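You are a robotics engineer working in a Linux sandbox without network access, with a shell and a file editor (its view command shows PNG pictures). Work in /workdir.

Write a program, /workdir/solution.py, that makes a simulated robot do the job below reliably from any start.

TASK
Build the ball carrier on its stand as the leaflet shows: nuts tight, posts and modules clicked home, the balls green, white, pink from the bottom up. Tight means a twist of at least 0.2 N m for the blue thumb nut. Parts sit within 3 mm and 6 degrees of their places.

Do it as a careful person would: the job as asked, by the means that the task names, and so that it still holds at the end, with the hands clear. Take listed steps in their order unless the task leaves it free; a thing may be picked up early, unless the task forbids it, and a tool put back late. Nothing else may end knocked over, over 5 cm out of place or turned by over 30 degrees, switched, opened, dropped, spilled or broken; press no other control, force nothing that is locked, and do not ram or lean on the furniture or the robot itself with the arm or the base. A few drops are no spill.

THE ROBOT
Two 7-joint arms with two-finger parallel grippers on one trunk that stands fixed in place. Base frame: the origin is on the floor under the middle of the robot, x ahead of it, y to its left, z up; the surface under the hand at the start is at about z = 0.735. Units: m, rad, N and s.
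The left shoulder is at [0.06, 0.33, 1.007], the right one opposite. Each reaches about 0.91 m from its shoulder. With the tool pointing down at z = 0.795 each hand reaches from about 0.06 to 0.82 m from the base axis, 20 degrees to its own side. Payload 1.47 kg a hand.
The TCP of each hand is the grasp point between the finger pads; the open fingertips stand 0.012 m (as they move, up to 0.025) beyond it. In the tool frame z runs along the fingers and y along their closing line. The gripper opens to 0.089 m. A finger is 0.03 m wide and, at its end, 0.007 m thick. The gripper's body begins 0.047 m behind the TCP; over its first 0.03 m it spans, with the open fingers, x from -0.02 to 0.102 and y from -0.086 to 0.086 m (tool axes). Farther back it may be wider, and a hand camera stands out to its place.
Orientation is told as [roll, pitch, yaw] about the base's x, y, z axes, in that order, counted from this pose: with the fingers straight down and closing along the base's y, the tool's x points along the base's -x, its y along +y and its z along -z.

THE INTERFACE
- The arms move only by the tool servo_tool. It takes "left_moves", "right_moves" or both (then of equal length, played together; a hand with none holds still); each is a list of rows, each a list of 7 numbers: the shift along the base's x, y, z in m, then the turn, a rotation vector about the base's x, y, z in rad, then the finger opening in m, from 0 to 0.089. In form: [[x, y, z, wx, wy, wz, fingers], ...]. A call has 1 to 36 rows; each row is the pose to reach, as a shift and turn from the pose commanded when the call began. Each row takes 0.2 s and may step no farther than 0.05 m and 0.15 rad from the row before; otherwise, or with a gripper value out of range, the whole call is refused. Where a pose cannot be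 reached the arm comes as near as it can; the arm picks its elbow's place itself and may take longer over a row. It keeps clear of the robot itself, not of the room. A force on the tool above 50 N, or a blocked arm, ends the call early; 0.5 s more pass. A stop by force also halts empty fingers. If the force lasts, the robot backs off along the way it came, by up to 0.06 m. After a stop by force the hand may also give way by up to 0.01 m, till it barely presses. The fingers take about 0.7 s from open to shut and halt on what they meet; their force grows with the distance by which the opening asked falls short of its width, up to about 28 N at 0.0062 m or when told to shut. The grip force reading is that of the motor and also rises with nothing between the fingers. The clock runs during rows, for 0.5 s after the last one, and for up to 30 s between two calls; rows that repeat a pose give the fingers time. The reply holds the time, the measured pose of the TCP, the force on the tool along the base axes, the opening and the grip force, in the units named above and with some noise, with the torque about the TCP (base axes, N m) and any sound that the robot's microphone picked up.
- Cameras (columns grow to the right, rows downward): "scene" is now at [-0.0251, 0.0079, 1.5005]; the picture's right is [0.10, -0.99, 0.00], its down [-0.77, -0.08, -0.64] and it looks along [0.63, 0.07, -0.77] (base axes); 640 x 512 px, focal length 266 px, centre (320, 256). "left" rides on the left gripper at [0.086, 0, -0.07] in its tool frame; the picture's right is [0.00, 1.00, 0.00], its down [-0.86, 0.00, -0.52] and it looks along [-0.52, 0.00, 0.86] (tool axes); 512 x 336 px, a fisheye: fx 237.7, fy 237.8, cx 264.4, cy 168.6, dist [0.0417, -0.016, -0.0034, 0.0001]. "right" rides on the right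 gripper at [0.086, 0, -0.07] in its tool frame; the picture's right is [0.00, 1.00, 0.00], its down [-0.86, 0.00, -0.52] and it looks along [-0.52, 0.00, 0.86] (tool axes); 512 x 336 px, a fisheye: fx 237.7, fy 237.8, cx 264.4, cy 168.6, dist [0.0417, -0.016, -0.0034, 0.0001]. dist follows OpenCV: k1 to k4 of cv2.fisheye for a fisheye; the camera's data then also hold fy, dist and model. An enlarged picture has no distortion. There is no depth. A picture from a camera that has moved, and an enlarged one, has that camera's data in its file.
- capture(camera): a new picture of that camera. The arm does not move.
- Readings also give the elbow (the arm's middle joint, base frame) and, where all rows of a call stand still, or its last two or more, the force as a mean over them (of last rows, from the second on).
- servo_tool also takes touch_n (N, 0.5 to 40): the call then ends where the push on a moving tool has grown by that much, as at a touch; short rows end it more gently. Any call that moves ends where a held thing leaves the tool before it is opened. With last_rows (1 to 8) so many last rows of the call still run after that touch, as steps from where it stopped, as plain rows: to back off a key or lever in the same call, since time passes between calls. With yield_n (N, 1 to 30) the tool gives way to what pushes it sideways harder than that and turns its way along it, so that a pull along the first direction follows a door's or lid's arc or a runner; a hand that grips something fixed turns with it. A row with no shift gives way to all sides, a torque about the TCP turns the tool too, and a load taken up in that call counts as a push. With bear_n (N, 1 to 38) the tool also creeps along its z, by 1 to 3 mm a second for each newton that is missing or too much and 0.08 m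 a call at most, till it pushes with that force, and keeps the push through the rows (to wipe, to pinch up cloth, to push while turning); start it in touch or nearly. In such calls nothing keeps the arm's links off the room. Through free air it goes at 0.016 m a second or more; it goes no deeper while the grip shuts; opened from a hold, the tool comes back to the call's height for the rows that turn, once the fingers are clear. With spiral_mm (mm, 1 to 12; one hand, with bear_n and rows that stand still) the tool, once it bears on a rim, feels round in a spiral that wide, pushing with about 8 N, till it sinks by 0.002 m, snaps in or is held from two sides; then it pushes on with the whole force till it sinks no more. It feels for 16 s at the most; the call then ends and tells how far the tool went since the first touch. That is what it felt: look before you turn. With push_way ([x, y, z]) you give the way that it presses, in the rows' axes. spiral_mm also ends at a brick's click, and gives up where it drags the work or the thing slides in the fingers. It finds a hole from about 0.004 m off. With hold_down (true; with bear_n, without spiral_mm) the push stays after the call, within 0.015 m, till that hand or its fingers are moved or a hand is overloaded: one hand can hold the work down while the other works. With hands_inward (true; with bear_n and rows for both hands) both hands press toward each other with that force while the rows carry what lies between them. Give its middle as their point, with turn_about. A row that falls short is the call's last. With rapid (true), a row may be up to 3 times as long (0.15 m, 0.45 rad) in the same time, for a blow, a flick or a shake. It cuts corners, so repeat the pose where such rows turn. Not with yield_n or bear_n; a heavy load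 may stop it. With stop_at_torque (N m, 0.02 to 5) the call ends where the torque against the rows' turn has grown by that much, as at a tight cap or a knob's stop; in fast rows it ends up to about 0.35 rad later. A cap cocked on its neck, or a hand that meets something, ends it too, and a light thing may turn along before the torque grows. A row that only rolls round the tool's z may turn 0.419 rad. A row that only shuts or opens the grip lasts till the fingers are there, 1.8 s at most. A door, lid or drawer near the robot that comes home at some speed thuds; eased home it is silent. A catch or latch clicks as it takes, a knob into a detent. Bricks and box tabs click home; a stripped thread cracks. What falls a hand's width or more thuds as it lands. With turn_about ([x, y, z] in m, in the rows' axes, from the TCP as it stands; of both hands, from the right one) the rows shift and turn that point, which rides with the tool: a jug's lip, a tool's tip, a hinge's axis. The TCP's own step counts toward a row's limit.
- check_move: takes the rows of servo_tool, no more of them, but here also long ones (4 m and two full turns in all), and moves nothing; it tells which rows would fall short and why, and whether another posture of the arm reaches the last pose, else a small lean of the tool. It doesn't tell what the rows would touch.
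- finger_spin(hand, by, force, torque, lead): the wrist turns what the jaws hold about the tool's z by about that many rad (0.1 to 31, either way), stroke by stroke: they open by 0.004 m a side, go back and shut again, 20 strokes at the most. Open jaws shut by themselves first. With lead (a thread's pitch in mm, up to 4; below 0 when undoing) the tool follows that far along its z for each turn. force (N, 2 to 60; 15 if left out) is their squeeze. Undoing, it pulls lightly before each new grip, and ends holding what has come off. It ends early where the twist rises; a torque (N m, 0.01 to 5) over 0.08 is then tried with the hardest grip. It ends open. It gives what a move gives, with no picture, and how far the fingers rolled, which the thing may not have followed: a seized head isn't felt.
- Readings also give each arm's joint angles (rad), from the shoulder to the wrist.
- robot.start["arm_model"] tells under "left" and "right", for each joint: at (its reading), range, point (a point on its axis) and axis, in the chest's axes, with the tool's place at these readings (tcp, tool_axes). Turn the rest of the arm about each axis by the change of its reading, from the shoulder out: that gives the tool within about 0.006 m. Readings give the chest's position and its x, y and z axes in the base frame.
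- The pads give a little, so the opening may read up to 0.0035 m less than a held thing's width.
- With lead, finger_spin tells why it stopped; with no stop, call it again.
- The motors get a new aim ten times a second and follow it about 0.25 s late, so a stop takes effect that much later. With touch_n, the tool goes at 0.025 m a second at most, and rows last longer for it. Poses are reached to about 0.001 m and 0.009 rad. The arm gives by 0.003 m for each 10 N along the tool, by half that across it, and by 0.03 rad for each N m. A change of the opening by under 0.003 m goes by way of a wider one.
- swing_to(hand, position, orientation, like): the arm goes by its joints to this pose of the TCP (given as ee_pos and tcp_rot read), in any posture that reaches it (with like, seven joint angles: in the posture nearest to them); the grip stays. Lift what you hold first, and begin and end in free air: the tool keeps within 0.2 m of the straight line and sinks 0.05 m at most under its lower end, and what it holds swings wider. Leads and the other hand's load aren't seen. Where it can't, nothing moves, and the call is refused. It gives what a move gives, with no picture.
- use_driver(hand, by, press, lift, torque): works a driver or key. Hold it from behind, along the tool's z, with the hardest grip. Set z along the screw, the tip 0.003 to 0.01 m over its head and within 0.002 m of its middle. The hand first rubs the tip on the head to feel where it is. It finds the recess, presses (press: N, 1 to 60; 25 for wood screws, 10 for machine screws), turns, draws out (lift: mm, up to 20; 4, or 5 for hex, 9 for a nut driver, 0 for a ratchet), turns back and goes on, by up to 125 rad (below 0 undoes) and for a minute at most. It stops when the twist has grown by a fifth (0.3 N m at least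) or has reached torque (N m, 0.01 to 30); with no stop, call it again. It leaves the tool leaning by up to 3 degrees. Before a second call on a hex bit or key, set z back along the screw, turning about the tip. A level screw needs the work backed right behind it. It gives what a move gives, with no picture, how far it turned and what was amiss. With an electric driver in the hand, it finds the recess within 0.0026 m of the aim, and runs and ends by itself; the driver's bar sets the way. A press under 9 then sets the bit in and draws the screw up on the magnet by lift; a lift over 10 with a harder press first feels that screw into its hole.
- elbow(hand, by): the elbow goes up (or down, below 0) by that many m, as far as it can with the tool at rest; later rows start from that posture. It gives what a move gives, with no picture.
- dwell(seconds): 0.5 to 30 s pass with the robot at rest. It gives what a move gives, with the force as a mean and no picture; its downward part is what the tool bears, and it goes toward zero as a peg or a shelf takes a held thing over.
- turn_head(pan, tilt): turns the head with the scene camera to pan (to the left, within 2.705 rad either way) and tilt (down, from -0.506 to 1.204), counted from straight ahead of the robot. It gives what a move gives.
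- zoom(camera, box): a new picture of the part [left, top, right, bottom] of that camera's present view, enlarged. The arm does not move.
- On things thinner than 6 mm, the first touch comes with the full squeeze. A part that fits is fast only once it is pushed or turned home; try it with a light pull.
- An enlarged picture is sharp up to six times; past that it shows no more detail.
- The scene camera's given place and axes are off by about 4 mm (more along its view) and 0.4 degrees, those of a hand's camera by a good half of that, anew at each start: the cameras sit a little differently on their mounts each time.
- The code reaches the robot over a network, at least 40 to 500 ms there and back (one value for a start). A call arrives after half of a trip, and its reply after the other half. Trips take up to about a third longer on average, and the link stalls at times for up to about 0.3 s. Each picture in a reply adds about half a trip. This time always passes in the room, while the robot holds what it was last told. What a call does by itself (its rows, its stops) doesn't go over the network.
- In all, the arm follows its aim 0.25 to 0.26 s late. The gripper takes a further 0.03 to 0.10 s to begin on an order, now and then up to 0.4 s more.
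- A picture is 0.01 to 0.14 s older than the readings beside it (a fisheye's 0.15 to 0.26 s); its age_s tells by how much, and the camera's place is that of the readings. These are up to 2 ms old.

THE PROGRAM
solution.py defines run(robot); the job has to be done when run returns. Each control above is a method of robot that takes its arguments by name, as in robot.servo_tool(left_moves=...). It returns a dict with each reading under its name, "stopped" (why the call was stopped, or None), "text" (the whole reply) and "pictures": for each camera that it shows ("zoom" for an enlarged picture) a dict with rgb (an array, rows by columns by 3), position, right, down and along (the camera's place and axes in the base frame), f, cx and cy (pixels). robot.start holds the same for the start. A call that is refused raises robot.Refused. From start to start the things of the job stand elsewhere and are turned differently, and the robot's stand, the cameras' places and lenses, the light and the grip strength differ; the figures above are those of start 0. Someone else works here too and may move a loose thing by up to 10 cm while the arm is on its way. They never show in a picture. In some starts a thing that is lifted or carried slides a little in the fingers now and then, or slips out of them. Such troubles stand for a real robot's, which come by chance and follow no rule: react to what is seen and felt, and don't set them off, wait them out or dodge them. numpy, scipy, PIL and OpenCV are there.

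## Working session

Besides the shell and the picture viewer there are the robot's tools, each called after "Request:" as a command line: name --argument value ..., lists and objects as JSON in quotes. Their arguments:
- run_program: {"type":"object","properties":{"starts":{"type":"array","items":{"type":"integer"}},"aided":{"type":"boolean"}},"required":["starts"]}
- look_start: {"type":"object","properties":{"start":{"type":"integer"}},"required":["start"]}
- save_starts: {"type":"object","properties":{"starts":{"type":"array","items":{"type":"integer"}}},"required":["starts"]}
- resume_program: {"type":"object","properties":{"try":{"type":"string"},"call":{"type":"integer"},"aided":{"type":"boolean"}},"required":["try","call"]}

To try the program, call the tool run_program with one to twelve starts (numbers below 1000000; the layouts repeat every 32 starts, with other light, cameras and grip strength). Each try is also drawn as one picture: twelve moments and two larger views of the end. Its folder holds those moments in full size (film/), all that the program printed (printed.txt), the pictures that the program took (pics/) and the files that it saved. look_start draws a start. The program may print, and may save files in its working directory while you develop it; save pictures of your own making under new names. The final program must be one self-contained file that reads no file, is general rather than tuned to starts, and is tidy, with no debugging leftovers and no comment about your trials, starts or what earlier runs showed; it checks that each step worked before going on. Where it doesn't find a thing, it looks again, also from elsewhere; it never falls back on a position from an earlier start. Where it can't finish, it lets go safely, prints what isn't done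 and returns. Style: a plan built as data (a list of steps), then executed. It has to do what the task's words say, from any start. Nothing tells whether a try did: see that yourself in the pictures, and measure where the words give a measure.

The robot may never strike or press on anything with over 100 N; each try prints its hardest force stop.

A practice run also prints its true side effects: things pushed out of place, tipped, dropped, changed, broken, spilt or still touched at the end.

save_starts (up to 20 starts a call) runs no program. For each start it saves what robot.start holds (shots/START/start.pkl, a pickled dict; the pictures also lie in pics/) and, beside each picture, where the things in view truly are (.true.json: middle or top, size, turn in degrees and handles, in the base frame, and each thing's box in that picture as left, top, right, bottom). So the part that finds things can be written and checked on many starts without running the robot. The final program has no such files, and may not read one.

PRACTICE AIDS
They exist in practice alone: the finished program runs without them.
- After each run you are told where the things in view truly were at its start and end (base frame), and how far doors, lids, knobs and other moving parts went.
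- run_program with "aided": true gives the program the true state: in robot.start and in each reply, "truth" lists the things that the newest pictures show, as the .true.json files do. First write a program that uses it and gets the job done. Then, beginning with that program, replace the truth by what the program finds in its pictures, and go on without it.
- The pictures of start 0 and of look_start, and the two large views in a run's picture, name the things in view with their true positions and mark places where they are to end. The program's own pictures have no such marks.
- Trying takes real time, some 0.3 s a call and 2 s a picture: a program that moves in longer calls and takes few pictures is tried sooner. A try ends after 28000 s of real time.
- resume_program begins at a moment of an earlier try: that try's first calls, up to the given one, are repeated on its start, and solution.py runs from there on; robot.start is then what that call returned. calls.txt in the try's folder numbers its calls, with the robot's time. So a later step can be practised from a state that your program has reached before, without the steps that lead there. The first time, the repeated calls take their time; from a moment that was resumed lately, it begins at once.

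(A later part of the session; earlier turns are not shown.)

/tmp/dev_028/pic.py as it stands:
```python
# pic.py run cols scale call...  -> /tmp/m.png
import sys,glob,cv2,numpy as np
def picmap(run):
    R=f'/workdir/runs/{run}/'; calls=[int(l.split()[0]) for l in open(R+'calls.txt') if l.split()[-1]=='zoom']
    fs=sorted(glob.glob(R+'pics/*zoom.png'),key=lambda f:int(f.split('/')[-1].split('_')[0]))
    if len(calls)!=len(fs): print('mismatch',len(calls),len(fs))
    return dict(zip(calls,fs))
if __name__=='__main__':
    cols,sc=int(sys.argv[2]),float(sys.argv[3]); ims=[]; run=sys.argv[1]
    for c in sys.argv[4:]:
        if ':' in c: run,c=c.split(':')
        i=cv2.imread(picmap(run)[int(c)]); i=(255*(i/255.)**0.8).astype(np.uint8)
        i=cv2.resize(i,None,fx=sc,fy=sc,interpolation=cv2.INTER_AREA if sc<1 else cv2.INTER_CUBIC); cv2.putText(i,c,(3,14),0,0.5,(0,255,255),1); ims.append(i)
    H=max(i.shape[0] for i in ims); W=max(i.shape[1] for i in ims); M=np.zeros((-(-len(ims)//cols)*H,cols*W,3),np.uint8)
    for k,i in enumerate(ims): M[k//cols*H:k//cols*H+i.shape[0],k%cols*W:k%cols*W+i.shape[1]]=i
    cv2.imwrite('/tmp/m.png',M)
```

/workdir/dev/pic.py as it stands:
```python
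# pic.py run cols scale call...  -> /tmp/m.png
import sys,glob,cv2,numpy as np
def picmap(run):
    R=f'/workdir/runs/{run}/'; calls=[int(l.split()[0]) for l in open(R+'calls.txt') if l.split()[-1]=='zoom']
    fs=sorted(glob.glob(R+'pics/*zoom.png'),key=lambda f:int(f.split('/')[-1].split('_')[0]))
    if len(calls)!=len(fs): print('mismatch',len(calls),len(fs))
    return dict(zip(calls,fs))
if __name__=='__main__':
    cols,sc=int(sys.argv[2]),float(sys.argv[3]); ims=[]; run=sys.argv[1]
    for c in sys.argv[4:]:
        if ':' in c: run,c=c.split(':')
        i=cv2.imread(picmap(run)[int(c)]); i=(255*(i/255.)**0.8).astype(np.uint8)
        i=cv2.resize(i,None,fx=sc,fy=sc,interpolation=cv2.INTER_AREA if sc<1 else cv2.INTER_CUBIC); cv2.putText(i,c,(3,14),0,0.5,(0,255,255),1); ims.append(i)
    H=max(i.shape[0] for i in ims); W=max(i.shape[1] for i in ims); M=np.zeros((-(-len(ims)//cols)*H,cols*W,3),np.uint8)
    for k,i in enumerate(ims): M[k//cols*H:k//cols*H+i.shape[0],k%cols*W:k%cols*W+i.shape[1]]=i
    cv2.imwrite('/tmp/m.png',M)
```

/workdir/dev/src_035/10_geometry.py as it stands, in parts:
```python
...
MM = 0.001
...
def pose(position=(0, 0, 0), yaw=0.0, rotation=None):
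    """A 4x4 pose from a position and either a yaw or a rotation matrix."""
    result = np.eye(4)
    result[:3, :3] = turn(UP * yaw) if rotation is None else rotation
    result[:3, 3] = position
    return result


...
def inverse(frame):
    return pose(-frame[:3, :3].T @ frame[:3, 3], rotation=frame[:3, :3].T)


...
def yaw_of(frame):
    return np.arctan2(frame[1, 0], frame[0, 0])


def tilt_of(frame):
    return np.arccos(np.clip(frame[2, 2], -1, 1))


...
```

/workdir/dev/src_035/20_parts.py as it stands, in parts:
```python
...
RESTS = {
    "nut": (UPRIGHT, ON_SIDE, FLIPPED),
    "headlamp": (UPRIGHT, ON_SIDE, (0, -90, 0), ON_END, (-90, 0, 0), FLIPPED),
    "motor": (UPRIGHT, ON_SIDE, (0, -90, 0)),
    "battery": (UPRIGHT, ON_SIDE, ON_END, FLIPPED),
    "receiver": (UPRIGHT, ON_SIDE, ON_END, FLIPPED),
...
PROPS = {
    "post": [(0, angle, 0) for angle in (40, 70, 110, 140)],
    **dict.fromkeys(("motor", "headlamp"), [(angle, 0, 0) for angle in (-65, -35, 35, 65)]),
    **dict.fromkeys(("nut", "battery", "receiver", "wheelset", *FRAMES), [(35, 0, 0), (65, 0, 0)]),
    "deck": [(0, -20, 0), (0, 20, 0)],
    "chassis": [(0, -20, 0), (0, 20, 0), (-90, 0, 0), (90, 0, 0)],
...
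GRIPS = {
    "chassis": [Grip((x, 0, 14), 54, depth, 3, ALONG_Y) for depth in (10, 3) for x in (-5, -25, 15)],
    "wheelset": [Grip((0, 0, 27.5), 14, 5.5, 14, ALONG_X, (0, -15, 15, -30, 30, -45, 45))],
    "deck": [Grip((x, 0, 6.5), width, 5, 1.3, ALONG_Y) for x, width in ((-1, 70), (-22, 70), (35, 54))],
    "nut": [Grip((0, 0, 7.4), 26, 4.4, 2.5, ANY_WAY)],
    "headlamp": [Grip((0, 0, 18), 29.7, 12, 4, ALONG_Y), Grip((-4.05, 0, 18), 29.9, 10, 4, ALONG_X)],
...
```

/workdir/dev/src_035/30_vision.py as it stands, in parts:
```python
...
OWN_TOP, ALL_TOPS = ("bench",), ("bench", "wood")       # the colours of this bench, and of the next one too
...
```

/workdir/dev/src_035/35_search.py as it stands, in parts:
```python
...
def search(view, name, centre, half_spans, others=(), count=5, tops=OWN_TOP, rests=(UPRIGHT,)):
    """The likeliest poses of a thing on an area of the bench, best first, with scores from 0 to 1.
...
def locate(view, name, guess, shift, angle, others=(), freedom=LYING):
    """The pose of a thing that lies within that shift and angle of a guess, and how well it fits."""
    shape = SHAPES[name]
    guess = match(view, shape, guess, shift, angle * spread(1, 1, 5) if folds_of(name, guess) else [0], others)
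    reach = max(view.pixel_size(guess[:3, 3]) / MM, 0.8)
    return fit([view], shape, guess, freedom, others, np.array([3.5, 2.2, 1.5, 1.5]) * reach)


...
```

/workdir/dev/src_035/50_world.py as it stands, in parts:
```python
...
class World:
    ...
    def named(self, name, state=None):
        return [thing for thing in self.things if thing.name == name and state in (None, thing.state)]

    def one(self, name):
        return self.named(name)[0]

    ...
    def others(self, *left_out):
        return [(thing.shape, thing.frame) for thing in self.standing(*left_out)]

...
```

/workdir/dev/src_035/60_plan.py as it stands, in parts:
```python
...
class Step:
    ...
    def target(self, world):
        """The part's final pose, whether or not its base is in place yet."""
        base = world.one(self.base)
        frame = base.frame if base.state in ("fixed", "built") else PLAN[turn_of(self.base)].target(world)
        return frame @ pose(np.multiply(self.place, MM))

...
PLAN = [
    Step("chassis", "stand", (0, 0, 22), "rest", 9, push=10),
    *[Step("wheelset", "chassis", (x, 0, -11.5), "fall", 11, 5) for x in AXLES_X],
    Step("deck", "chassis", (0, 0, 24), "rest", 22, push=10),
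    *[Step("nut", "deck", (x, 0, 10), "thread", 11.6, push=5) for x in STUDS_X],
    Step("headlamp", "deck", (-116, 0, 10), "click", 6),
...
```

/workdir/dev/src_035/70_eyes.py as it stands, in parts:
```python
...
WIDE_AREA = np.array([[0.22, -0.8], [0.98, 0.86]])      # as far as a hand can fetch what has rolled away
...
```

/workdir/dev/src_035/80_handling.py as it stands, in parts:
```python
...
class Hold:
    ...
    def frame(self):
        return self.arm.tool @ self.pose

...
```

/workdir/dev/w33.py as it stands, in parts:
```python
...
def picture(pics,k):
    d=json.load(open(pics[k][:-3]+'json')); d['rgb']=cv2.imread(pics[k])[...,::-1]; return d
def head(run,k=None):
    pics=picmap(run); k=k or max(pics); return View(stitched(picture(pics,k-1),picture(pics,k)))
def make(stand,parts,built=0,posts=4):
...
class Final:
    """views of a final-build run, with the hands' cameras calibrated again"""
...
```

View /tmp/m.png

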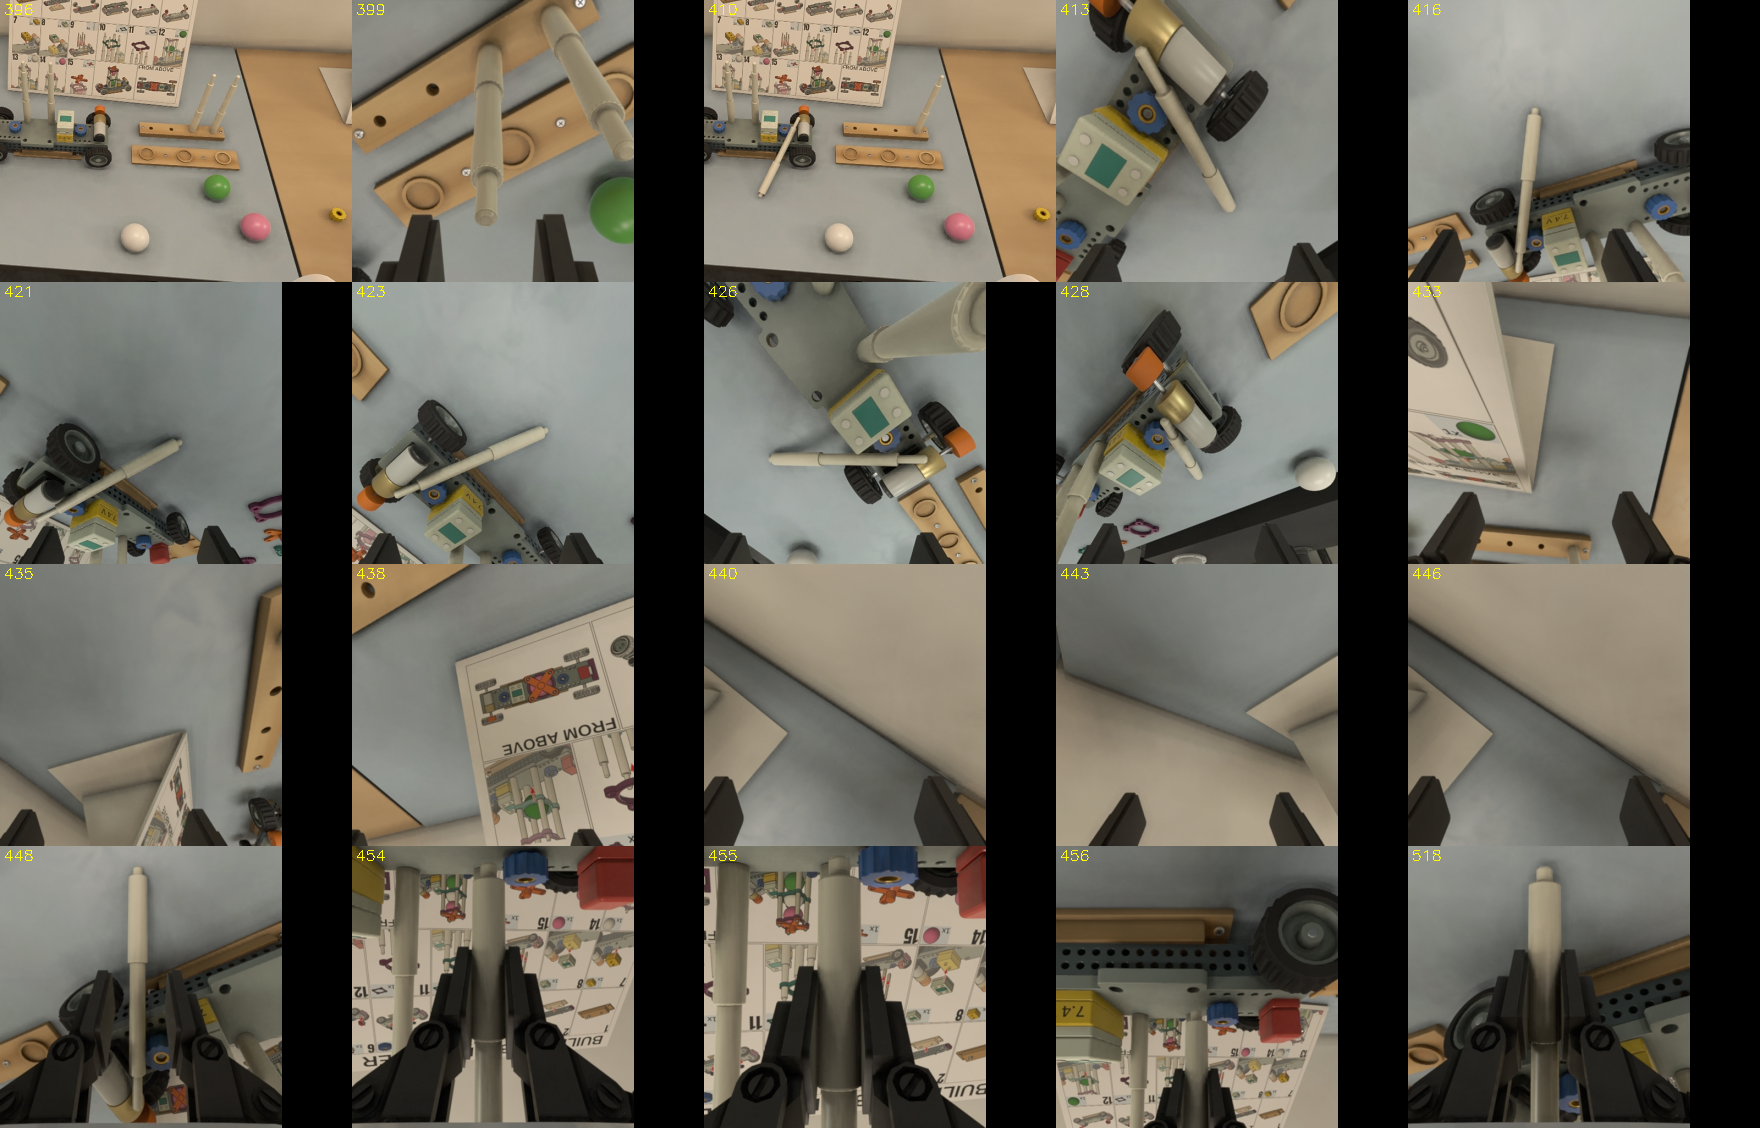

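```bash
cd /workdir && sed -n 1,150p src/80_handling.py; cat src/35_search.py
```

```text
# ---------------------------------------------------------------- handling

SQUEEZE = 0.02                                           # how far short of a part's width the jaws aim
KEPT = (MM, 0.5 * MM, 0.1 * MM, 0.003, 0.003, 0.01)      # how far off a held part may be, tool axes
SLID = (3 * MM, 0.5 * MM, 3 * MM, 0.02, 0.1, 0.02)       # the same for one that has slid
STEADY = (3 * MM, 3 * MM, 1e-5, 1e-5, 1e-5, 0.01)        # how far off the carrier may be, base axes
SEATED = 3 * MM                                          # a part that stops no higher is down
ENGAGED = 8.6 * MM                                       # a nut that stops no higher has its stud in it
THREAD_PITCH = 1.25                                      # mm
TIGHT = 0.35                                             # N m, the twist that is asked for
TIGHT_ENOUGH = 0.24                                      # N m, where the fingers can give no more
# Where a part is offered, try after try: mm from its place along the tool's x and y.
PROBES = ((0, 0), (0, 0), (1.2, 0), (-1.2, 0), (0, 0), (0, 1), (0, -1), (0, 0), (2.4, 0), (-2.4, 0), (1, 1), (-1, -1))


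@dataclass
class Hold:
    """A part in a hand."""
    arm: Arm
    thing: Thing
    pose: np.ndarray        # in the tool's frame
    width: float
    origin: np.ndarray      # where it stood, clear of what overhung it
    way_up: list            # the tool's poses that lift it from there; none once it is up

    @property
    def load(self):
        return self.thing.shape, self.pose

    @property
    def frame(self):
        return self.arm.tool @ self.pose

    @property
    def gripped(self):
        return abs(self.arm.width - self.width) < 3 * MM

    def tool_for(self, frame):
        return frame @ inverse(self.pose)

    def aim_for(self, point):
        """The aim that brings the part's foot to a point without turning the tool."""
        arm = self.arm
        return moved(arm.aim, point - arm.aim[:3, 3] - arm.tool[:3, :3] @ self.pose[:3, 3])

    def height(self, place):
        """How far the part stands above a place."""
        return (apply(self.frame, self.thing.shape.middle) - apply(place, self.thing.shape.middle))[2]

    def check(self):
        if not self.gripped:
            raise Trouble(f"the {self.thing.name} has left the hand")


class Handler:
    """Takes parts, carries them and lets them go."""

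    def __init__(self, link, world, mover, lookout):
        self.link, self.world, self.mover, self.lookout = link, world, mover, lookout
        self.hold = None

    def grip(self, move):
        """Look at a part from close by and close the jaws on it."""
        arm, thing = move.arm, move.thing
        arm.opening = move.opening
        self.mover.travel(arm, backed(thing.frame @ move.pick.tool, LOOK_BACK))
        if not self.lookout.inspect(arm, thing):
            thing.state = "lost"
            raise Trouble(f"the {thing.name} is not where it was")
        tool = thing.frame @ move.pick.tool
        cloud = around(self.world.cloud(thing), thing.middle)
        shift = way_out(thing, cloud)[0]
        cost, opening = pick_cost(arm, thing, move.pick, cloud, shift)
        if cost > move.cost + 4 or length(turn_between(arm.tool, tool)) > 0.3:
            raise Trouble(f"the {thing.name} lies otherwise than was planned for")
        arm.opening = opening
        between = apply(inverse(tool), thing.skin)
        reach = tip_reach(opening) - between[np.abs(between[:, 0]) < 0.02, 2].min()
        start, before = backed(tool, LOOK_BACK), backed(tool, min(LOOK_BACK, reach + 8 * MM))
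        if (arm.follow(glide(arm.aim, start, 0.02) + glide(start, before, 0.015), still=1)
                or arm.slide(tool, 0.005, still=1, touch_n=4)) and length(arm.tool[:3, 3] - tool[:3, 3]) > 2.5 * MM:
            raise Trouble(f"a finger met something on its way to the {thing.name}")
        arm.set_fingers(move.pick.width - SQUEEZE)
        log("closed", arm.width / MM, move.pick.width / MM, arm.reading("finger_force"), (arm.tool[:3, 3] - tool[:3, 3]) / MM, "elbow", (arm.reading("elbow") - arm.posture(arm.tool).elbow) / MM)
        if not -4.5 * MM < arm.width - move.pick.width < 2 * MM:
            raise Trouble(f"the jaws did not close on the {thing.name}")
        in_hand, symmetry = inverse(arm.tool) @ thing.frame, move.pick.tool @ inverse(move.place.tool)
        in_hand[1, 3] = inverse(move.pick.tool)[1, 3]
        corners = [UP * SKIM, shift + UP * SKIM] * int(shift.any()) + [shift + UP * LIFT]
        way_up = resampled([arm.aim] + [moved(arm.aim, corner) for corner in corners], 0.008)
        self.hold = Hold(arm, thing, in_hand @ symmetry, arm.width, moved(thing.frame, shift) @ symmetry, way_up)
        thing.state = "held"
        return self.hold

    def carry(self, hold, tool):
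        """Take a part somewhere, and see there how it sits in the hand."""
        arm = hold.arm
        way = self.mover.way(arm, [arm.aim, *hold.way_up][-1], tool, hold.load)
        if hold.way_up and hold.thing.examined:
            self.free(hold)
        way, hold.way_up = hold.way_up + way, []
        self.mover.lead(arm, way)
        self.review(hold)

    def free(self, hold):
        """Lift a fallen part gently, and let it be if it is caught on something."""
        arm, start = hold.arm, hold.arm.aim
        if arm.follow(hold.way_up, touch_n=10) and hold.gripped:
            arm.shunned.append(start)
            arm.slide(start, 0.005, touch_n=4)
            self.let_go(hold, hold.frame, "lost")
            raise Trouble(f"the {hold.thing.name} is caught on something")
        hold.way_up = []
        hold.check()

    def review(self, hold):
        """See how a part sits in the hand."""
        arm, shape, others = hold.arm, hold.thing.shape, self.world.others()
        hold.check()
        if hold.thing.name in BALLS:
            return
        skin = apply(hold.frame, shape.skin)
        views = [arm.look(near(skin, arm.tool[:3, 3], 0.075), 16)]
        if hold.thing.name == "post":
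            views.append(arm.look(skin[shape.skin[:, 2] < 0.075], 8))
        kept, share = fit(views, shape, hold.frame, KEPT, others, (2, 1.2, 1.2), arm.tool[:3, :3])
        slid, slid_share = fit(views, shape, hold.frame, SLID, others, (6, 4, 3, 2, 1.2, 1.2), arm.tool[:3, :3])
        log("review", hold.frame, "kept", share, kept, "slid", slid_share, slid, arm.width / MM)
        far = length(apply(kept, shape.hull) - apply(slid, shape.hull)).max() > 0.01
        if max(share, slid_share) > 0.25:
            hold.pose = inverse(arm.tool) @ (kept if share > (0.88 if far else 0.6) * slid_share else slid)

    def let_go(self, hold, frame, state):
        """Open the jaws as far as there is room for, and draw the hand back."""
        arm, cloud = hold.arm, around(self.world.cloud(), frame[:3, 3])
        hold.thing.frame, hold.thing.state, self.hold = frame, state, None
        openings = [min(hold.width + MM + spare, OPEN) for spare in (LET_GO, 0.012, 0.018)]
        roomy = [opening for opening in openings
                 if all(clearance(arm, backed(arm.aim, back), opening, cloud, enough=6 * MM) > 5 * MM for back in (0, 0.025, 0.05))]
        arm.set_fingers(max(arm.width, openings[0], *roomy))
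        arm.slide(backed(arm.aim, LOOK_BACK), 0.012, still=1)

    def offer(self, hold, place, height, probe=(0, 0)):
        """Bring a part upright over a place, and down to that height. Gives the place as it is aimed at."""
        arm = hold.arm
        aimed = moved(place, arm.tool[:3, :2] @ np.multiply(probe, MM) * [1, 1, 0])
        level = max(height, hold.height(place))
        arm.slide(hold.tool_for(moved(aimed, UP * level)), 0.015, still=1)
        arm.slide(hold.aim_for(aimed[:3, 3] + UP * height), 0.005, still=1, touch_n=3)
        log("above", hold.frame, aimed)
def stitched(left, right):
    """One picture from two overlapping enlargements of the same view."""
    offset = left["cx"] - right["cx"]
    height, width = left["rgb"].shape[:2]
    rgb = cv2.warpAffine(right["rgb"].astype(np.float32), np.float32([[1, 0, offset], [0, 1, 0]]),
                         (int(width + offset), height), flags=cv2.INTER_CUBIC)
    overlap = slice(int(offset) + 2, width)
    rgb *= left["rgb"][:, overlap].mean() / rgb[:, overlap].mean()
    seam = int(width + offset) // 2
    rgb[:, :seam] = left["rgb"][:, :seam]
    return dict(left, rgb=np.clip(rgb, 0, 255))


def level_grid(centre, half_spans, grain):
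    xs, ys = (np.arange(-int(half / grain), int(half / grain) + 1) * grain for half in half_spans)
    return centre + np.stack(np.meshgrid(xs, ys, [0.0], indexing="ij"), -1)[:, :, 0]


def square(middle, half):
    """The area round a point, as its lowest and highest x and y."""
    return np.array([np.subtract(middle[:2], half), np.add(middle[:2], half)])


def stencils(view, shape, frame, grain):
    """For each colour, where a shape shows it and where it should end, on the level of its middle."""
    patch = level_grid(apply(frame, shape.middle), [1.3 * shape.radius + 4 * grain] * 2, grain)
    rays = unit(patch - view.eye).reshape(-1, 3)
    struck = shape.struck(frame, np.broadcast_to(view.eye, rays.shape), rays).reshape(patch.shape[:2])
    insides = {colour: (struck >= 0) & (shape.solid_colours[struck] == colour)
               for colour in set(shape.solid_colours) if colour and not colour.startswith("not ")}
    rims = {colour: (cv2.dilate(inside.astype(np.uint8), np.ones((7, 7))) > 0) & (struck < 0)
            for colour, inside in insides.items()}
    inner, outer = (max(1, sum(mask.sum() for mask in masks.values())) for masks in (insides, rims))
    return {colour: (insides[colour] / inner - 0.8 * rims[colour] / outer).astype(np.float32)
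            for colour in insides}


def grain_of(shape):
    return float(np.clip(shape.radius / 14, 2 * MM, 8 * MM))


def yaw_pitch(shape):
    return np.pi / (8 if shape.radius < 0.06 else 20)


def peaks(view, name, centre, half_spans, count, rest=UPRIGHT, heeded=None):
    """Rough poses, best first and with scores, of a thing that rests on the centre's level.

    heeded tells of points which of them are to be looked at.
    """
    shape, lying = SHAPES[name], resting(name, rest)
    grain, folds = grain_of(shape), folds_of(name, lying)
    middle = apply(lying, shape.middle)
    grid = level_grid(centre + middle, half_spans, grain)
    open_to_view = view.shows(grid) & (heeded(grid) if heeded else True)
    yaws = np.arange(0, 2 * np.pi / folds, yaw_pitch(shape)) if folds else [0.0]
    fields, scores = {}, []
    for yaw in yaws:
        total = np.zeros(grid.shape[:2], np.float32)
        for colour, stencil in stencils(view, shape, pose(centre, yaw) @ lying, grain).items():
            if colour not in fields:
                fields[colour] = view.sample(np.full(len(grid), colour), grid, 1) * open_to_view
            total += cv2.filter2D(fields[colour], -1, stencil, borderType=cv2.BORDER_CONSTANT)
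        scores.append(total)
    best_yaw, scores = np.argmax(scores, 0), np.max(scores, 0)
    cells = np.argwhere((scores >= cv2.dilate(scores, np.ones((11, 11)))) & (scores > 0.12))
    return [(pose(grid[cell] - middle, yaws[best_yaw[cell]]) @ lying, float(scores[cell]))
            for cell in sorted(map(tuple, cells), key=lambda cell: -scores[cell])[:count]]


def both_ways(name, frame):
    """A pose, and the same turned end for end where that looks different."""
    ways = (0, np.pi) if folds_of(name, frame) == 1 else (0,)
    return [turned(frame, SHAPES[name].middle, UP * yaw) for yaw in ways]


def search(view, name, centre, half_spans, others=(), count=5, tops=OWN_TOP, rests=(UPRIGHT,)):
    """The likeliest poses of a thing on an area of the bench, best first, with scores from 0 to 1.

    Given the colours of bench tops, it leaves out what lies beyond their edges.
    """
    def heeded(grid):
        return ~view.covered(grid, others) & (view.over_bench(grid - UP * shape.middle[2], tops) if tops else True)

    shape, found = SHAPES[name], []
    for rest in rests:
        for peak, score in peaks(view, name, np.array([*centre[:2], TABLE_Z]), half_spans, count, rest, heeded):
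            frame, share = max((locate(view, LOOKS.get(name, name), guess, 4 * grain_of(shape), yaw_pitch(shape), others)
                                for guess in both_ways(name, peak)), key=lambda tried: tried[1])
            found.append((frame, float(np.sqrt(share * score))))
    return sorted(found, key=lambda one: -one[1])


def locate(view, name, guess, shift, angle, others=(), freedom=LYING):
    """The pose of a thing that lies within that shift and angle of a guess, and how well it fits."""
    shape = SHAPES[name]
    guess = match(view, shape, guess, shift, angle * spread(1, 1, 5) if folds_of(name, guess) else [0], others)
    reach = max(view.pixel_size(guess[:3, 3]) / MM, 0.8)
    return fit([view], shape, guess, freedom, others, np.array([3.5, 2.2, 1.5, 1.5]) * reach)


def facing(views, name, frame):
    """A part's pose; a headlamp's is turned round if its glittering lens shows on the other side."""
    def glitter(view, frame):
        lens = apply(frame, LENS)
        rays = unit(view.eye - lens)
        seen = (SHAPES[name].struck(frame, lens + 3 * MM * rays, rays) < 0) & view.shows(lens)
        return (view.sample(np.full(len(lens), "chrome"), lens) - 0.25) @ seen

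    ways = [frame, frame @ pose(yaw=np.pi)]
    return max(ways, key=lambda way: sum(glitter(view, way) for view in views)) if name == "headlamp" else frame


FREE = (0.02, 0.02, 0.02, 0.5, 0.5, 0.5)        # the freedom of a thing that may lie in any way


def sketches(views, name, point, span):
    """Rough poses, best first, of a thing that lies near a point in any way."""
    shape, found = SHAPES[name], []
    grain, floor = grain_of(shape), max(point[2] - 0.04, TABLE_Z)
    for view, rest, level in product(views, [*RESTS.get(name, [UPRIGHT]), *PROPS.get(name, ())], (floor, floor + 0.04)):
        for peak, _ in peaks(view, name, np.array([*point[:2], level]), (span, span), 2, rest):
            ray = view.eye - apply(peak, shape.middle)
            shifts = np.arange(max(-0.03, TABLE_Z - level), 0.03, 0.7 * grain)[:, None] * ray / ray[2]
            for frame in both_ways(name, peak):
                scores = sum(contrast(each, shape, frame, shifts, (), 1.2 * grain) for each in views)
                found.append((scores.max(), rest, moved(frame, shifts[scores.argmax()])))
    kept = []
    for _, rest, frame in sorted(found, key=lambda one: -one[0]):
        alike = [other for other_rest, other in kept if other_rest == rest]
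        if len(alike) < 5 and all(length(apply(frame, shape.hull) - apply(other, shape.hull)).max() > 2 * grain
                                  for other in alike):
            kept.append((rest, frame))
    return [frame for _, frame in kept]


def reconstruct(views, name, guesses, others, credit):
    """The pose, in all six degrees, that best explains several views; with its share of agreeing edges.

    The first guess may be close already. credit tells of a pose how likely a thing is to lie so, from 0 to 1.
    """
    shape = SHAPES[name]
    reaches = [*np.array([2.5, 1.8, 1.2]) * grain_of(shape) / MM, 2, 1.2, 1.2]
    _, across, along = np.eye(3)[np.argsort(shape.high - shape.low)]

    def refined(guess, rough=True):
        frame = fit(views, shape, guess, FREE, (), reaches[:3])[0] if rough else guess
        frame, share = fit(views, shape, frame, FREE, others, reaches[2:])
        edges = sum(len(outline(view, shape, frame, others)[0]) for view in views)
        return max(share - 0.2, 0) ** 2 * edges * credit(frame), frame

    def rolled(frame):
        flipped = turned(frame, shape.middle, frame[:3, :3] @ across * np.pi)
        return [turned(each, shape.middle, frame[:3, :3] @ along * roll) for each in (frame, flipped)
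                for roll in (np.arange(8) * np.pi / 4 if name in FOLDS else [0])][1:]

    def tipped(frame, angle):
        return [turned(frame, shape.middle, turn(UP * (yaw + yaw_of(frame))) @ [angle, 0, 0])
                for yaw in np.arange(4) * np.pi / 2]

    tried = sorted([refined(guesses[0], rough=False), *map(refined, guesses)], key=lambda one: -one[0])
    for variants in (partial(tipped, angle=0.5), rolled, partial(tipped, angle=0.2)) if name not in BALLS else ():
        tried += [refined(guess) for score, frame in tried[:2] if score > 0 for guess in variants(frame)]
        tried.sort(key=lambda one: -one[0])
    score, frame = tried[0]
    return (frame, fit(views, shape, frame, FREE, others, (2,), play=1.1)[1]) if score > 0 else (None, 0.0)


def changes(view, before, shape, area):
    """Rays from the eye to where a view shows a shape's colours and an earlier one did not."""
    grid = level_grid(np.array([*area.mean(0), TABLE_Z]), np.ptp(area, axis=0) / 2 + 0.05, 3 * MM)
    change = np.log(view.rgb / before.rgb)
    view.fields["new", 0] = np.clip((np.abs(change - np.median(change, (0, 1))).max(-1) - 0.07) / 0.1, 0, 1)
    colours = {str(colour) for colour in shape.solid_colours if colour and not colour.startswith("not ")}
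    sampled = {colour: view.sample(np.full(len(grid), colour), grid) for colour in [*colours, "new"]}
    watched = view.shows(grid) & (view.over_bench(grid, ALL_TOPS) | (grid[..., 0] > area[:, 0].mean()))
    fresh = sampled.pop("new") * np.max([*sampled.values()], 0) * watched
    fresh = cv2.GaussianBlur(fresh, (0, 0), shape.radius / (8 * MM))
    cells = np.argwhere((fresh >= cv2.dilate(fresh, np.ones((21, 21)))) & (fresh > max(0.02, 0.3 * fresh.max())))
    return [grid[cell] - view.eye for cell in sorted(map(tuple, cells), key=lambda cell: -fresh[cell])[:2]]
```

```bash
cd /workdir && python dev/pic.py 035_start163 4 0.8 463 464 472 473 480 481 497 515; sed -n 1,60p dev/t8.py
```

```text
# offline planner check on true layouts
exec(open('/workdir/dev/t6.py').read().split("if __name__")[0])
STANDS={0:(611,105),1:(610,207),2:(574,109),3:(528,63),4:(619,160),5:(516,14),6:(672,55),7:(516,58),9:(567,119),11:(627,53),13:(571,152),14:(529,174),15:(677,118),17:(585,108),18:(523,108),8:(522,210)}
class FakeArm(Arm):
    def __init__(s,side): s.side=side; s.sign=1 if side=='left' else -1; s.shoulder=np.array([0.06,s.sign*0.33,1.007]); s.shunned=[]
class FakeView:
    def __init__(s,c): s.c=c
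    def shows(s,p): return np.ones(p.shape[:-1],bool)
    def covered(s,p,o): return np.zeros(p.shape[:-1],bool)
    def over_bench(s,p,t=0): return s.sample(0,p,0)>0
    def sample(s,col,p,b): return ((p[...,0]>s.c[0]-0.265)&(p[...,1]>s.c[1]-0.44)).astype(float)
def layout(k):
    fs=sorted(glob.glob('/workdir/runs/0[12]*_start%d/world00.pkl'%k)+glob.glob('/workdir/runs/0[2-9]*_start%d/world00.pkl'%(k+32)))
    if fs and fs[-1]>'/workdir/runs/017':
        w=World(); w.things+=[Thing(*t) for t in pickle.load(open(fs[-1],'rb'))]
        return w,FakeView(w.one('stand').frame[:3,3])
    w=World(); c=np.array([*STANDS[k],735])*MM
    for n,d,yaw in (('stand',(0,0),-90),('post holder',(58,-300),90),('ball tray',(-10,-300),90),('wheel tray',(33,274),90),('gear',(-77,505),0),('leaflet',(148,10),0),('leaflet',(148,800),0)):
        w.things.append(Thing(n,pose(c+np.array([*d,0])*MM,np.radians(yaw)),'fixed'))
    for x in (-69,-23,23,69): w.things.append(Thing('post',w.one('post holder').frame@pose([x*MM,0,0.015])))
    for n,ts in truth(k).items():
        for t in ts:
            if n not in SHAPES: continue
            yaw=np.radians(t['yaw']); p=np.array(t['centre'])-turn(UP*yaw)@SHAPES[n].middle; p[2]=max(0.735,p[2]) if n=='wheelset' or 'ball' in n else 0.735
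            w.things.append(Thing(n,pose(p,yaw)))
    return w,FakeView(c)
def log(*a): pass
if __name__=='__main__':
  arms=[FakeArm('left'),FakeArm('right')]
  for k in map(int,sys.argv[1].split(',')):
    w,view=layout(k); out=[]; T0=time.time(); P=Planner(w,arms)
    for st in PLAN:
        t0=time.time()
        for tries in range(8):
            try: move,spot=P.next_move(st,view)
            except Trouble as e: out.append('%s:NONE'%st.part); move=None; break
            if spot is None: break
            out.append('<%s %s%d/%.1f to %d,%d>'%(move.thing.name,move.arm.side[0],round(np.degrees(np.arcsin((move.thing.frame@move.pick.tool)[2,0]))),move.cost,*(spot[:2,3]*1e3))); move.thing.frame=spot
        th=move.thing if move else w.named(st.part,'loose')[0]
        if move:
            a=move.arm; berth=st.berth(w)
            s=moved(th.frame@move.pick.tool,UP*LIFT); g=moved(berth.frame@move.place.tool,UP*berth.hover)
            r=route(a,s,g,None,move.pick.width,w.cloud(th),(th.shape,inverse(move.pick.tool)))
            if move.cost>1.5 or not r: out.append('%s:%s%d/%.1f%s'%(st.part[:6],a.side[0],round(np.degrees(np.arcsin((move.thing.frame@move.pick.tool)[2,0]))),move.cost,'' if r else ' NOROUTE'))
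        th.frame=st.target(w); th.state='built'; th.step=st
        if time.time()-t0>10: out.append('[%s %.0fs]'%(st.part[:4],time.time()-t0))
    print(k,' '.join(out),'%.0fs'%(time.time()-T0),flush=True)
```

View /tmp/m.png

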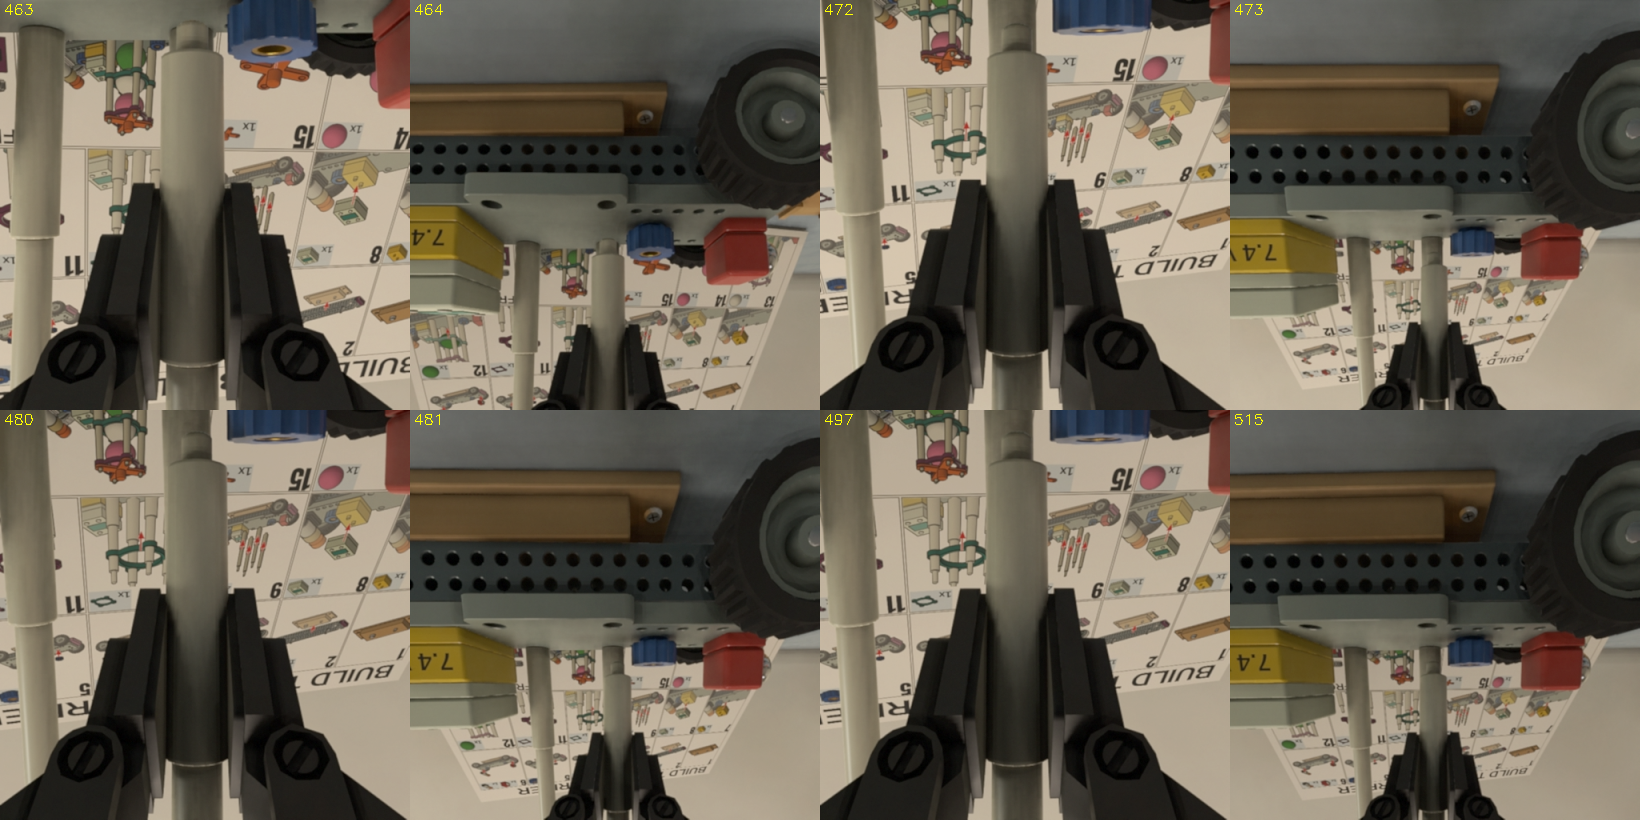

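```bash
cd /workdir && cat > dev/t22.py <<'E'
exec(open('/workdir/dev/w33.py').read())
R='035_start163'; F=Final(R,(0.428,-0.1,-92))
def fmt(f): return '%s tilt %.1f ax %s'%((f[:3,3]/MM).round(1),np.degrees(tilt_of(f)),f[:3,2].round(3))
w,fv=make((523,60.5),[('teal frame',.324,.532,90),('purple frame',.33,.271,-89),('green ball',.429,-.291,0),('white ball',.308,-.121,0),('pink ball',.347,-.349,0),('cross',.332,.409,171)],12,0)
ch=pose(w.one('stand').frame[:3,3],np.radians(-1.1))@inverse(pose(w.one('stand').frame[:3,3]))
for t in w.things:
    if t.state=='built' or t.name=='stand': t.frame=ch@t.frame
hv=head(R,530)
for t,aside in zip(w.named('leaflet'),(0.01,0.8,-0.89)):
    g=pose(w.one("stand").frame[:3,3]+[0.145,aside,0]); f=locate(hv,'leaflet',g,0.09,0.15)[0]; t.frame,sh=locate(hv,'leaflet',f,0.02,0.04)
    print('leaflet',fmt(t.frame),np.degrees(yaw_of(t.frame)).round(1),round(sh,2))
def tool_of(k):
    p=picture(F.pics,k); c=pose(p['position'],rotation=np.array([p['right'],p['down'],p['along']]).T); return c
if __name__=='__main__':
    print('place',fmt(PLAN[12].target(w)))
    for k in (448,454,455,456,463,464,472,473,481,515,518): print(k,fmt(tool_of(k)))
    print([(fmt(f),round(s,2)) for f,s in search(hv,'post',WIDE_AREA.mean(0),np.ptp(WIDE_AREA,axis=0)/2,w.others(),tops=ALL_TOPS,rests=RESTS['post'][:1])])
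    print(RESTS['post'],PROPS.get('post'),GRIPS['post'])
E
python dev/t22.py; cat runs/035_start163/pics/*zoom.json | head -c 700; cat src/60_plan.py; sed -n 100,184p src/20_parts.py
```

```text
right calibrated 0.98
left calibrated 0.84
leaflet [613.3 125.3 735. ] tilt 0.0 ax [-0. -0.  1.] -11.2 0.49
leaflet [663.5 868.1 735. ] tilt 0.0 ax [ 0. -0.  1.] 0.4 0.6
leaflet [ 734.2 -803.4  735. ] tilt 0.0 ax [ 0. -0.  1.] 0.9 0.0
place [497.9 107.  791. ] tilt 0.0 ax [0. 0. 1.]
448 [392.8  38.4 932.6] tilt 159.4 ax [ 0.31 -0.16 -0.94]
454 [384.  109.1 847.5] tilt 96.9 ax [ 0.99  0.01 -0.12]
455 [384.1 109.1 847.5] tilt 96.9 ax [ 0.99  0.01 -0.12]
456 [384.  109.1 847.6] tilt 96.9 ax [ 0.99  0.01 -0.12]
463 [386.7 108.3 848.5] tilt 97.0 ax [ 0.99 -0.   -0.12]
464 [386.7 108.3 848.5] tilt 97.0 ax [ 0.99 -0.   -0.12]
472 [397.1 106.6 818.8] tilt 82.9 ax [0.99 0.01 0.12]
473 [397.1 106.5 818.7] tilt 82.9 ax [0.99 0.01 0.12]
481 [397.9 107.2 819. ] tilt 83.1 ax [0.99 0.02 0.12]
515 [397.8 110.6 818.9] tilt 83.2 ax [ 0.99 -0.01  0.12]
518 [362.2  52.3 872.1] tilt 146.9 ax [ 0.48 -0.25 -0.84]
[('[ 741.8 -385.4  742.8] tilt 90.0 ax [-0.88  0.47  0.  ]', 0.75), ('[ 746.  -626.4  742.8] tilt 90.0 ax [-1.    0.03  0.  ]', 0.48), ('[502.7  -2.5 742.8] tilt 90.0 ax [-0.96  0.29 -0.  ]', 0.43), ('[1006.5 -488.7  742.8] tilt 90.0 ax [-0.12 -0.99  0.  ]', 0.0), ('[956.6 607.3 742.8] tilt 90.0 ax [-0.12  0.99  0.  ]', 0.0)]
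((0, 90, 0),) [(0, 40, 0), (0, 70, 0), (0, 110, 0), (0, 140, 0)] [Grip(middle=(0, 0, 136), width=12, depth=20, floor=0, yaws=(0, 15, 30, 45, 60, 75, 90, 105, 120, 135, 150, 165, 180, 195, 210, 225, 240, 255, 270, 285, 300, 315, 330, 345), rolls=(0,), play=9), Grip(middle=(0, 0, 95), width=12, depth=20, floor=0, yaws=(0, 15, 30, 45, 60, 75, 90, 105, 120, 135, 150, 165, 180, 195, 210, 225, 240, 255, 270, 285, 300, 315, 330, 345), rolls=(0,), play=9), Grip(middle=(0, 0, 52), width=15.6, depth=20, floor=0, yaws=(0, 15, 30, 45, 60, 75, 90, 105, 120, 135, 150, 165, 180, 195, 210, 225, 240, 255, 270, 285, 300, 315, 330, 345), rolls=(0,), play=9)]
{"position": [-0.026, 0.0062, 1.4991], "right": [0.0805, -0.9968, 0.0], "down": [-0.7811, -0.0631, -0.6212], "along": [0.6192, 0.05, -0.7837], "f": 761.2, "cx": 602.6, "cy": 231.5, "age_s": 0.029}{"position": [-0.026, 0.0062, 1.4991], "right": [0.0805, -0.9968, 0.0], "down": [-0.7811, -0.0631, -0.6212], "along": [0.6192, 0.05, -0.7837], "f": 761.2, "cx": 98.1, "cy": 231.5, "age_s": 0.042}{"position": [0.4343, -0.0414, 0.9367], "right": [-0.7841, -0.6206, 0.003], "down": [-0.6087, 0.77, 0.1912], "along": [-0.121, 0.1481, -0.9816], "f": 613.4, "cx": 263.6, "cy": 369.3, "age_s": 0.195}{"position": [0.4276, -0.1635, 0.936], "right": [-0.9025, -0.4306, -0.0042], "down": [-0.4231, 0.8848, 0.1952],# -------------------------------------------------------------------- plan

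@dataclass(frozen=True)
class Step:
    """One part of the leaflet; measures are in mm."""
    part: str
    base: str           # the thing that it is aimed at
    place: tuple        # in the base's frame
    joint: str          # "rest", "click", "thread" or "fall"
    entry: float        # how far above its place it first meets the carrier
    release: float = 0  # how far above its place it is let go
    push: float = 2     # N, with which it may feel for its way in

    @property
    def fastened(self):
        return self.joint in ("click", "thread")

    def target(self, world):
        """The part's final pose, whether or not its base is in place yet."""
        base = world.one(self.base)
        frame = base.frame if base.state in ("fixed", "built") else PLAN[turn_of(self.base)].target(world)
        return frame @ pose(np.multiply(self.place, MM))

    def berth(self, world):
        return Berth(moved(self.target(world), UP * self.release * MM),
                     (self.entry - self.release + 14) * MM, self.joint == "thread")

    def fits(self, frame, place, above=3.5):
        """Whether the part, seen at that pose, is at its place or no more than so far above it."""
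        middle, folds = SHAPES[self.part].middle, FOLDS.get(self.part)
        off = (apply(frame, middle) - apply(place, middle)) / MM
        if self.part in BALLS:
            return length(off) < 13
        frame = straightened(self.part, frame)
        askew = abs(wrap(yaw_of(frame) - yaw_of(place), 2 * np.pi / folds)) if folds else 0
        return length(off[:2]) < 4 and -4 < off[2] < above and max(askew, tilt_of(frame)) < 0.12


PLAN = [
    Step("chassis", "stand", (0, 0, 22), "rest", 9, push=10),
    *[Step("wheelset", "chassis", (x, 0, -11.5), "fall", 11, 5) for x in AXLES_X],
    Step("deck", "chassis", (0, 0, 24), "rest", 22, push=10),
    *[Step("nut", "deck", (x, 0, 10), "thread", 11.6, push=5) for x in STUDS_X],
    Step("headlamp", "deck", (-116, 0, 10), "click", 6),
    Step("motor", "deck", (110, 0, 10), "click", 6),
    Step("battery", "deck", (38, 0, 10), "click", 6, push=5),
    Step("receiver", "deck", (38, 0, 34), "click", 6, push=5),
    *[Step("post", "deck", (RACK_X + x, y, 10), "click", 9.5) for x, y in SQUARE],
    Step("teal frame", "deck", (RACK_X, 0, 80), "fall", 105, 48),
    Step("purple frame", "deck", (RACK_X, 0, 162), "fall", 23, 5),
    Step("green ball", "deck", (RACK_X, 0, 10), "fall", 160, 149),
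    Step("white ball", "deck", (RACK_X, 0, 62), "fall", 108, 97),
    Step("pink ball", "deck", (RACK_X, 0, 114), "fall", 56, 45),
    Step("cross", "deck", (RACK_X, 0, 172), "fall", 13, 5),
]


def turn_of(name):
    """The index of the last step that takes a part of that name."""
    return max(index for index, step in enumerate(PLAN) if step.part == name)

# How often a thing looks the same in a full turn; 0 for one that is round.
FOLDS = {"chassis": 1, "deck": 1, "headlamp": 1, "motor": 1, "stand": 1, "leaflet": 1,
         "wheelset": 2, "battery": 2, "receiver": 2, "post holder": 2, "full post holder": 2,
         "ball tray": 2, "wheel tray": 2, "teal frame": 4, "purple frame": 4, "cross": 4}


# How a part that has fallen may lie, as turns from upright in degrees; the others stay upright.
UPRIGHT, FLIPPED, ON_SIDE, ON_END = (0, 0, 0), (180, 0, 0), (0, 90, 0), (90, 0, 0)
RESTS = {
    "nut": (UPRIGHT, ON_SIDE, FLIPPED),
    "headlamp": (UPRIGHT, ON_SIDE, (0, -90, 0), ON_END, (-90, 0, 0), FLIPPED),
    "motor": (UPRIGHT, ON_SIDE, (0, -90, 0)),
    "battery": (UPRIGHT, ON_SIDE, ON_END, FLIPPED),
    "receiver": (UPRIGHT, ON_SIDE, ON_END, FLIPPED),
    "post": (ON_SIDE,),
    "cross": (UPRIGHT, (37, -37, 0), (146, 0, 0), FLIPPED),      # from the second it drops upright by itself
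}
# How it may lean on something else, or stand on edge.
PROPS = {
    "post": [(0, angle, 0) for angle in (40, 70, 110, 140)],
    **dict.fromkeys(("motor", "headlamp"), [(angle, 0, 0) for angle in (-65, -35, 35, 65)]),
    **dict.fromkeys(("nut", "battery", "receiver", "wheelset", *FRAMES), [(35, 0, 0), (65, 0, 0)]),
    "deck": [(0, -20, 0), (0, 20, 0)],
    "chassis": [(0, -20, 0), (0, 20, 0), (-90, 0, 0), (90, 0, 0)],
}


@lru_cache(maxsize=None)
def resting(name, rest):
    """The pose of a thing that lies in that way with its middle over the origin."""
    shape, axes = SHAPES[name], turn(np.radians(rest))
    return pose([*-(axes @ shape.middle)[:2], -(shape.skin @ axes[2]).min()], rotation=axes)


def straightened(name, frame):
    """The plainest of the poses at which a thing looks as it does at this one."""
    middle = SHAPES[name].middle
    if name in BALLS:
        return pose(apply(frame, middle) - middle)
    if name == "wheelset":
        return turned(frame, middle, frame[:3, 1] * np.arctan2(frame[2, 0], frame[2, 2]))
    if name in FRAMES and frame[2, 2] < 0:
        return turned(frame, middle, frame[:3, 0] * np.pi)
    if name not in FOLDS:
        return turned(frame, middle, frame[:3, 2] * np.arctan2(-frame[2, 1], -frame[2, 0]))
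    return frame


def folds_of(name, frame):
    """How often a thing at that pose looks the same in a full turn about the vertical."""
    return FOLDS.get(name, 0) if abs(frame[2, 2]) > 0.9 else 1


@dataclass(frozen=True)
class Grip:
    """Where the jaws take a part; measures are in mm in its frame, angles in degrees."""
    middle: tuple           # of the contact; it goes round with the part's symmetry
    width: float
    depth: float            # of the fingertips beyond the middle
    floor: float            # no corner of a finger goes lower
    yaws: tuple             # of the tool; at 0 the jaws close along y
    rolls: tuple = (0,)     # about an axis round which the contact is the same
    play: float = 9         # how far the jaws may be off the middle, sideways


ALONG_Y, ALONG_X, SLANTWISE, ANY_WAY = (0, 180), (90, 270), (45, 135, 225, 315), tuple(range(0, 360, 15))
GRIPS = {
    "chassis": [Grip((x, 0, 14), 54, depth, 3, ALONG_Y) for depth in (10, 3) for x in (-5, -25, 15)],
    "wheelset": [Grip((0, 0, 27.5), 14, 5.5, 14, ALONG_X, (0, -15, 15, -30, 30, -45, 45))],
    "deck": [Grip((x, 0, 6.5), width, 5, 1.3, ALONG_Y) for x, width in ((-1, 70), (-22, 70), (35, 54))],
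    "nut": [Grip((0, 0, 7.4), 26, 4.4, 2.5, ANY_WAY)],
    "headlamp": [Grip((0, 0, 18), 29.7, 12, 4, ALONG_Y), Grip((-4.05, 0, 18), 29.9, 10, 4, ALONG_X)],
    "motor": [Grip((0, 3, 22), 24, 10, 10, ALONG_X)]
    + [Grip((0, y, 22), 24, 4.5, 12, ALONG_X, (0, -14, 14, -28, 28)) for y in (3, -14, 20, 38)]
    + [Grip((0, 13.25, 22.2), 81.7, 7, 5, ALONG_Y)],
    "battery": [Grip((0, 0, 14), 52, 10, 3, ALONG_Y), Grip((0, 0, 14), 34, 10, 3, ALONG_X)],
    "receiver": [Grip((0, 0, 13), 48, 9, 3, ALONG_Y), Grip((0, 0, 13), 34, 9, 3, ALONG_X)],
    "post": [Grip((0, 0, z), width, 20, 0, ANY_WAY) for z, width in ((136, 12), (95, 12), (52, 15.6))],
    "cross": [Grip((0, 0, 16), 17.7, 8, 7.5, ANY_WAY)]
    + [Grip((side * 20, side * 20, 3), 17.6, 2, 7.5, SLANTWISE) for side in BOTH],
    **{name: [Grip((0, 0, 6.5), 64.4, 5, 1.3, ALONG_Y + ALONG_X, play=1)]
       + [Grip((side * 33.5, side * 33.5, 6.5), 18.5, 5, 1.3, SLANTWISE, play=0) for side in BOTH] for name in FRAMES},
    **{name: [Grip((0, 0, 26), 52, depth, 3, ANY_WAY, (0, -18, 18)) for depth in (8, 4)] for name in BALLS},
}
```

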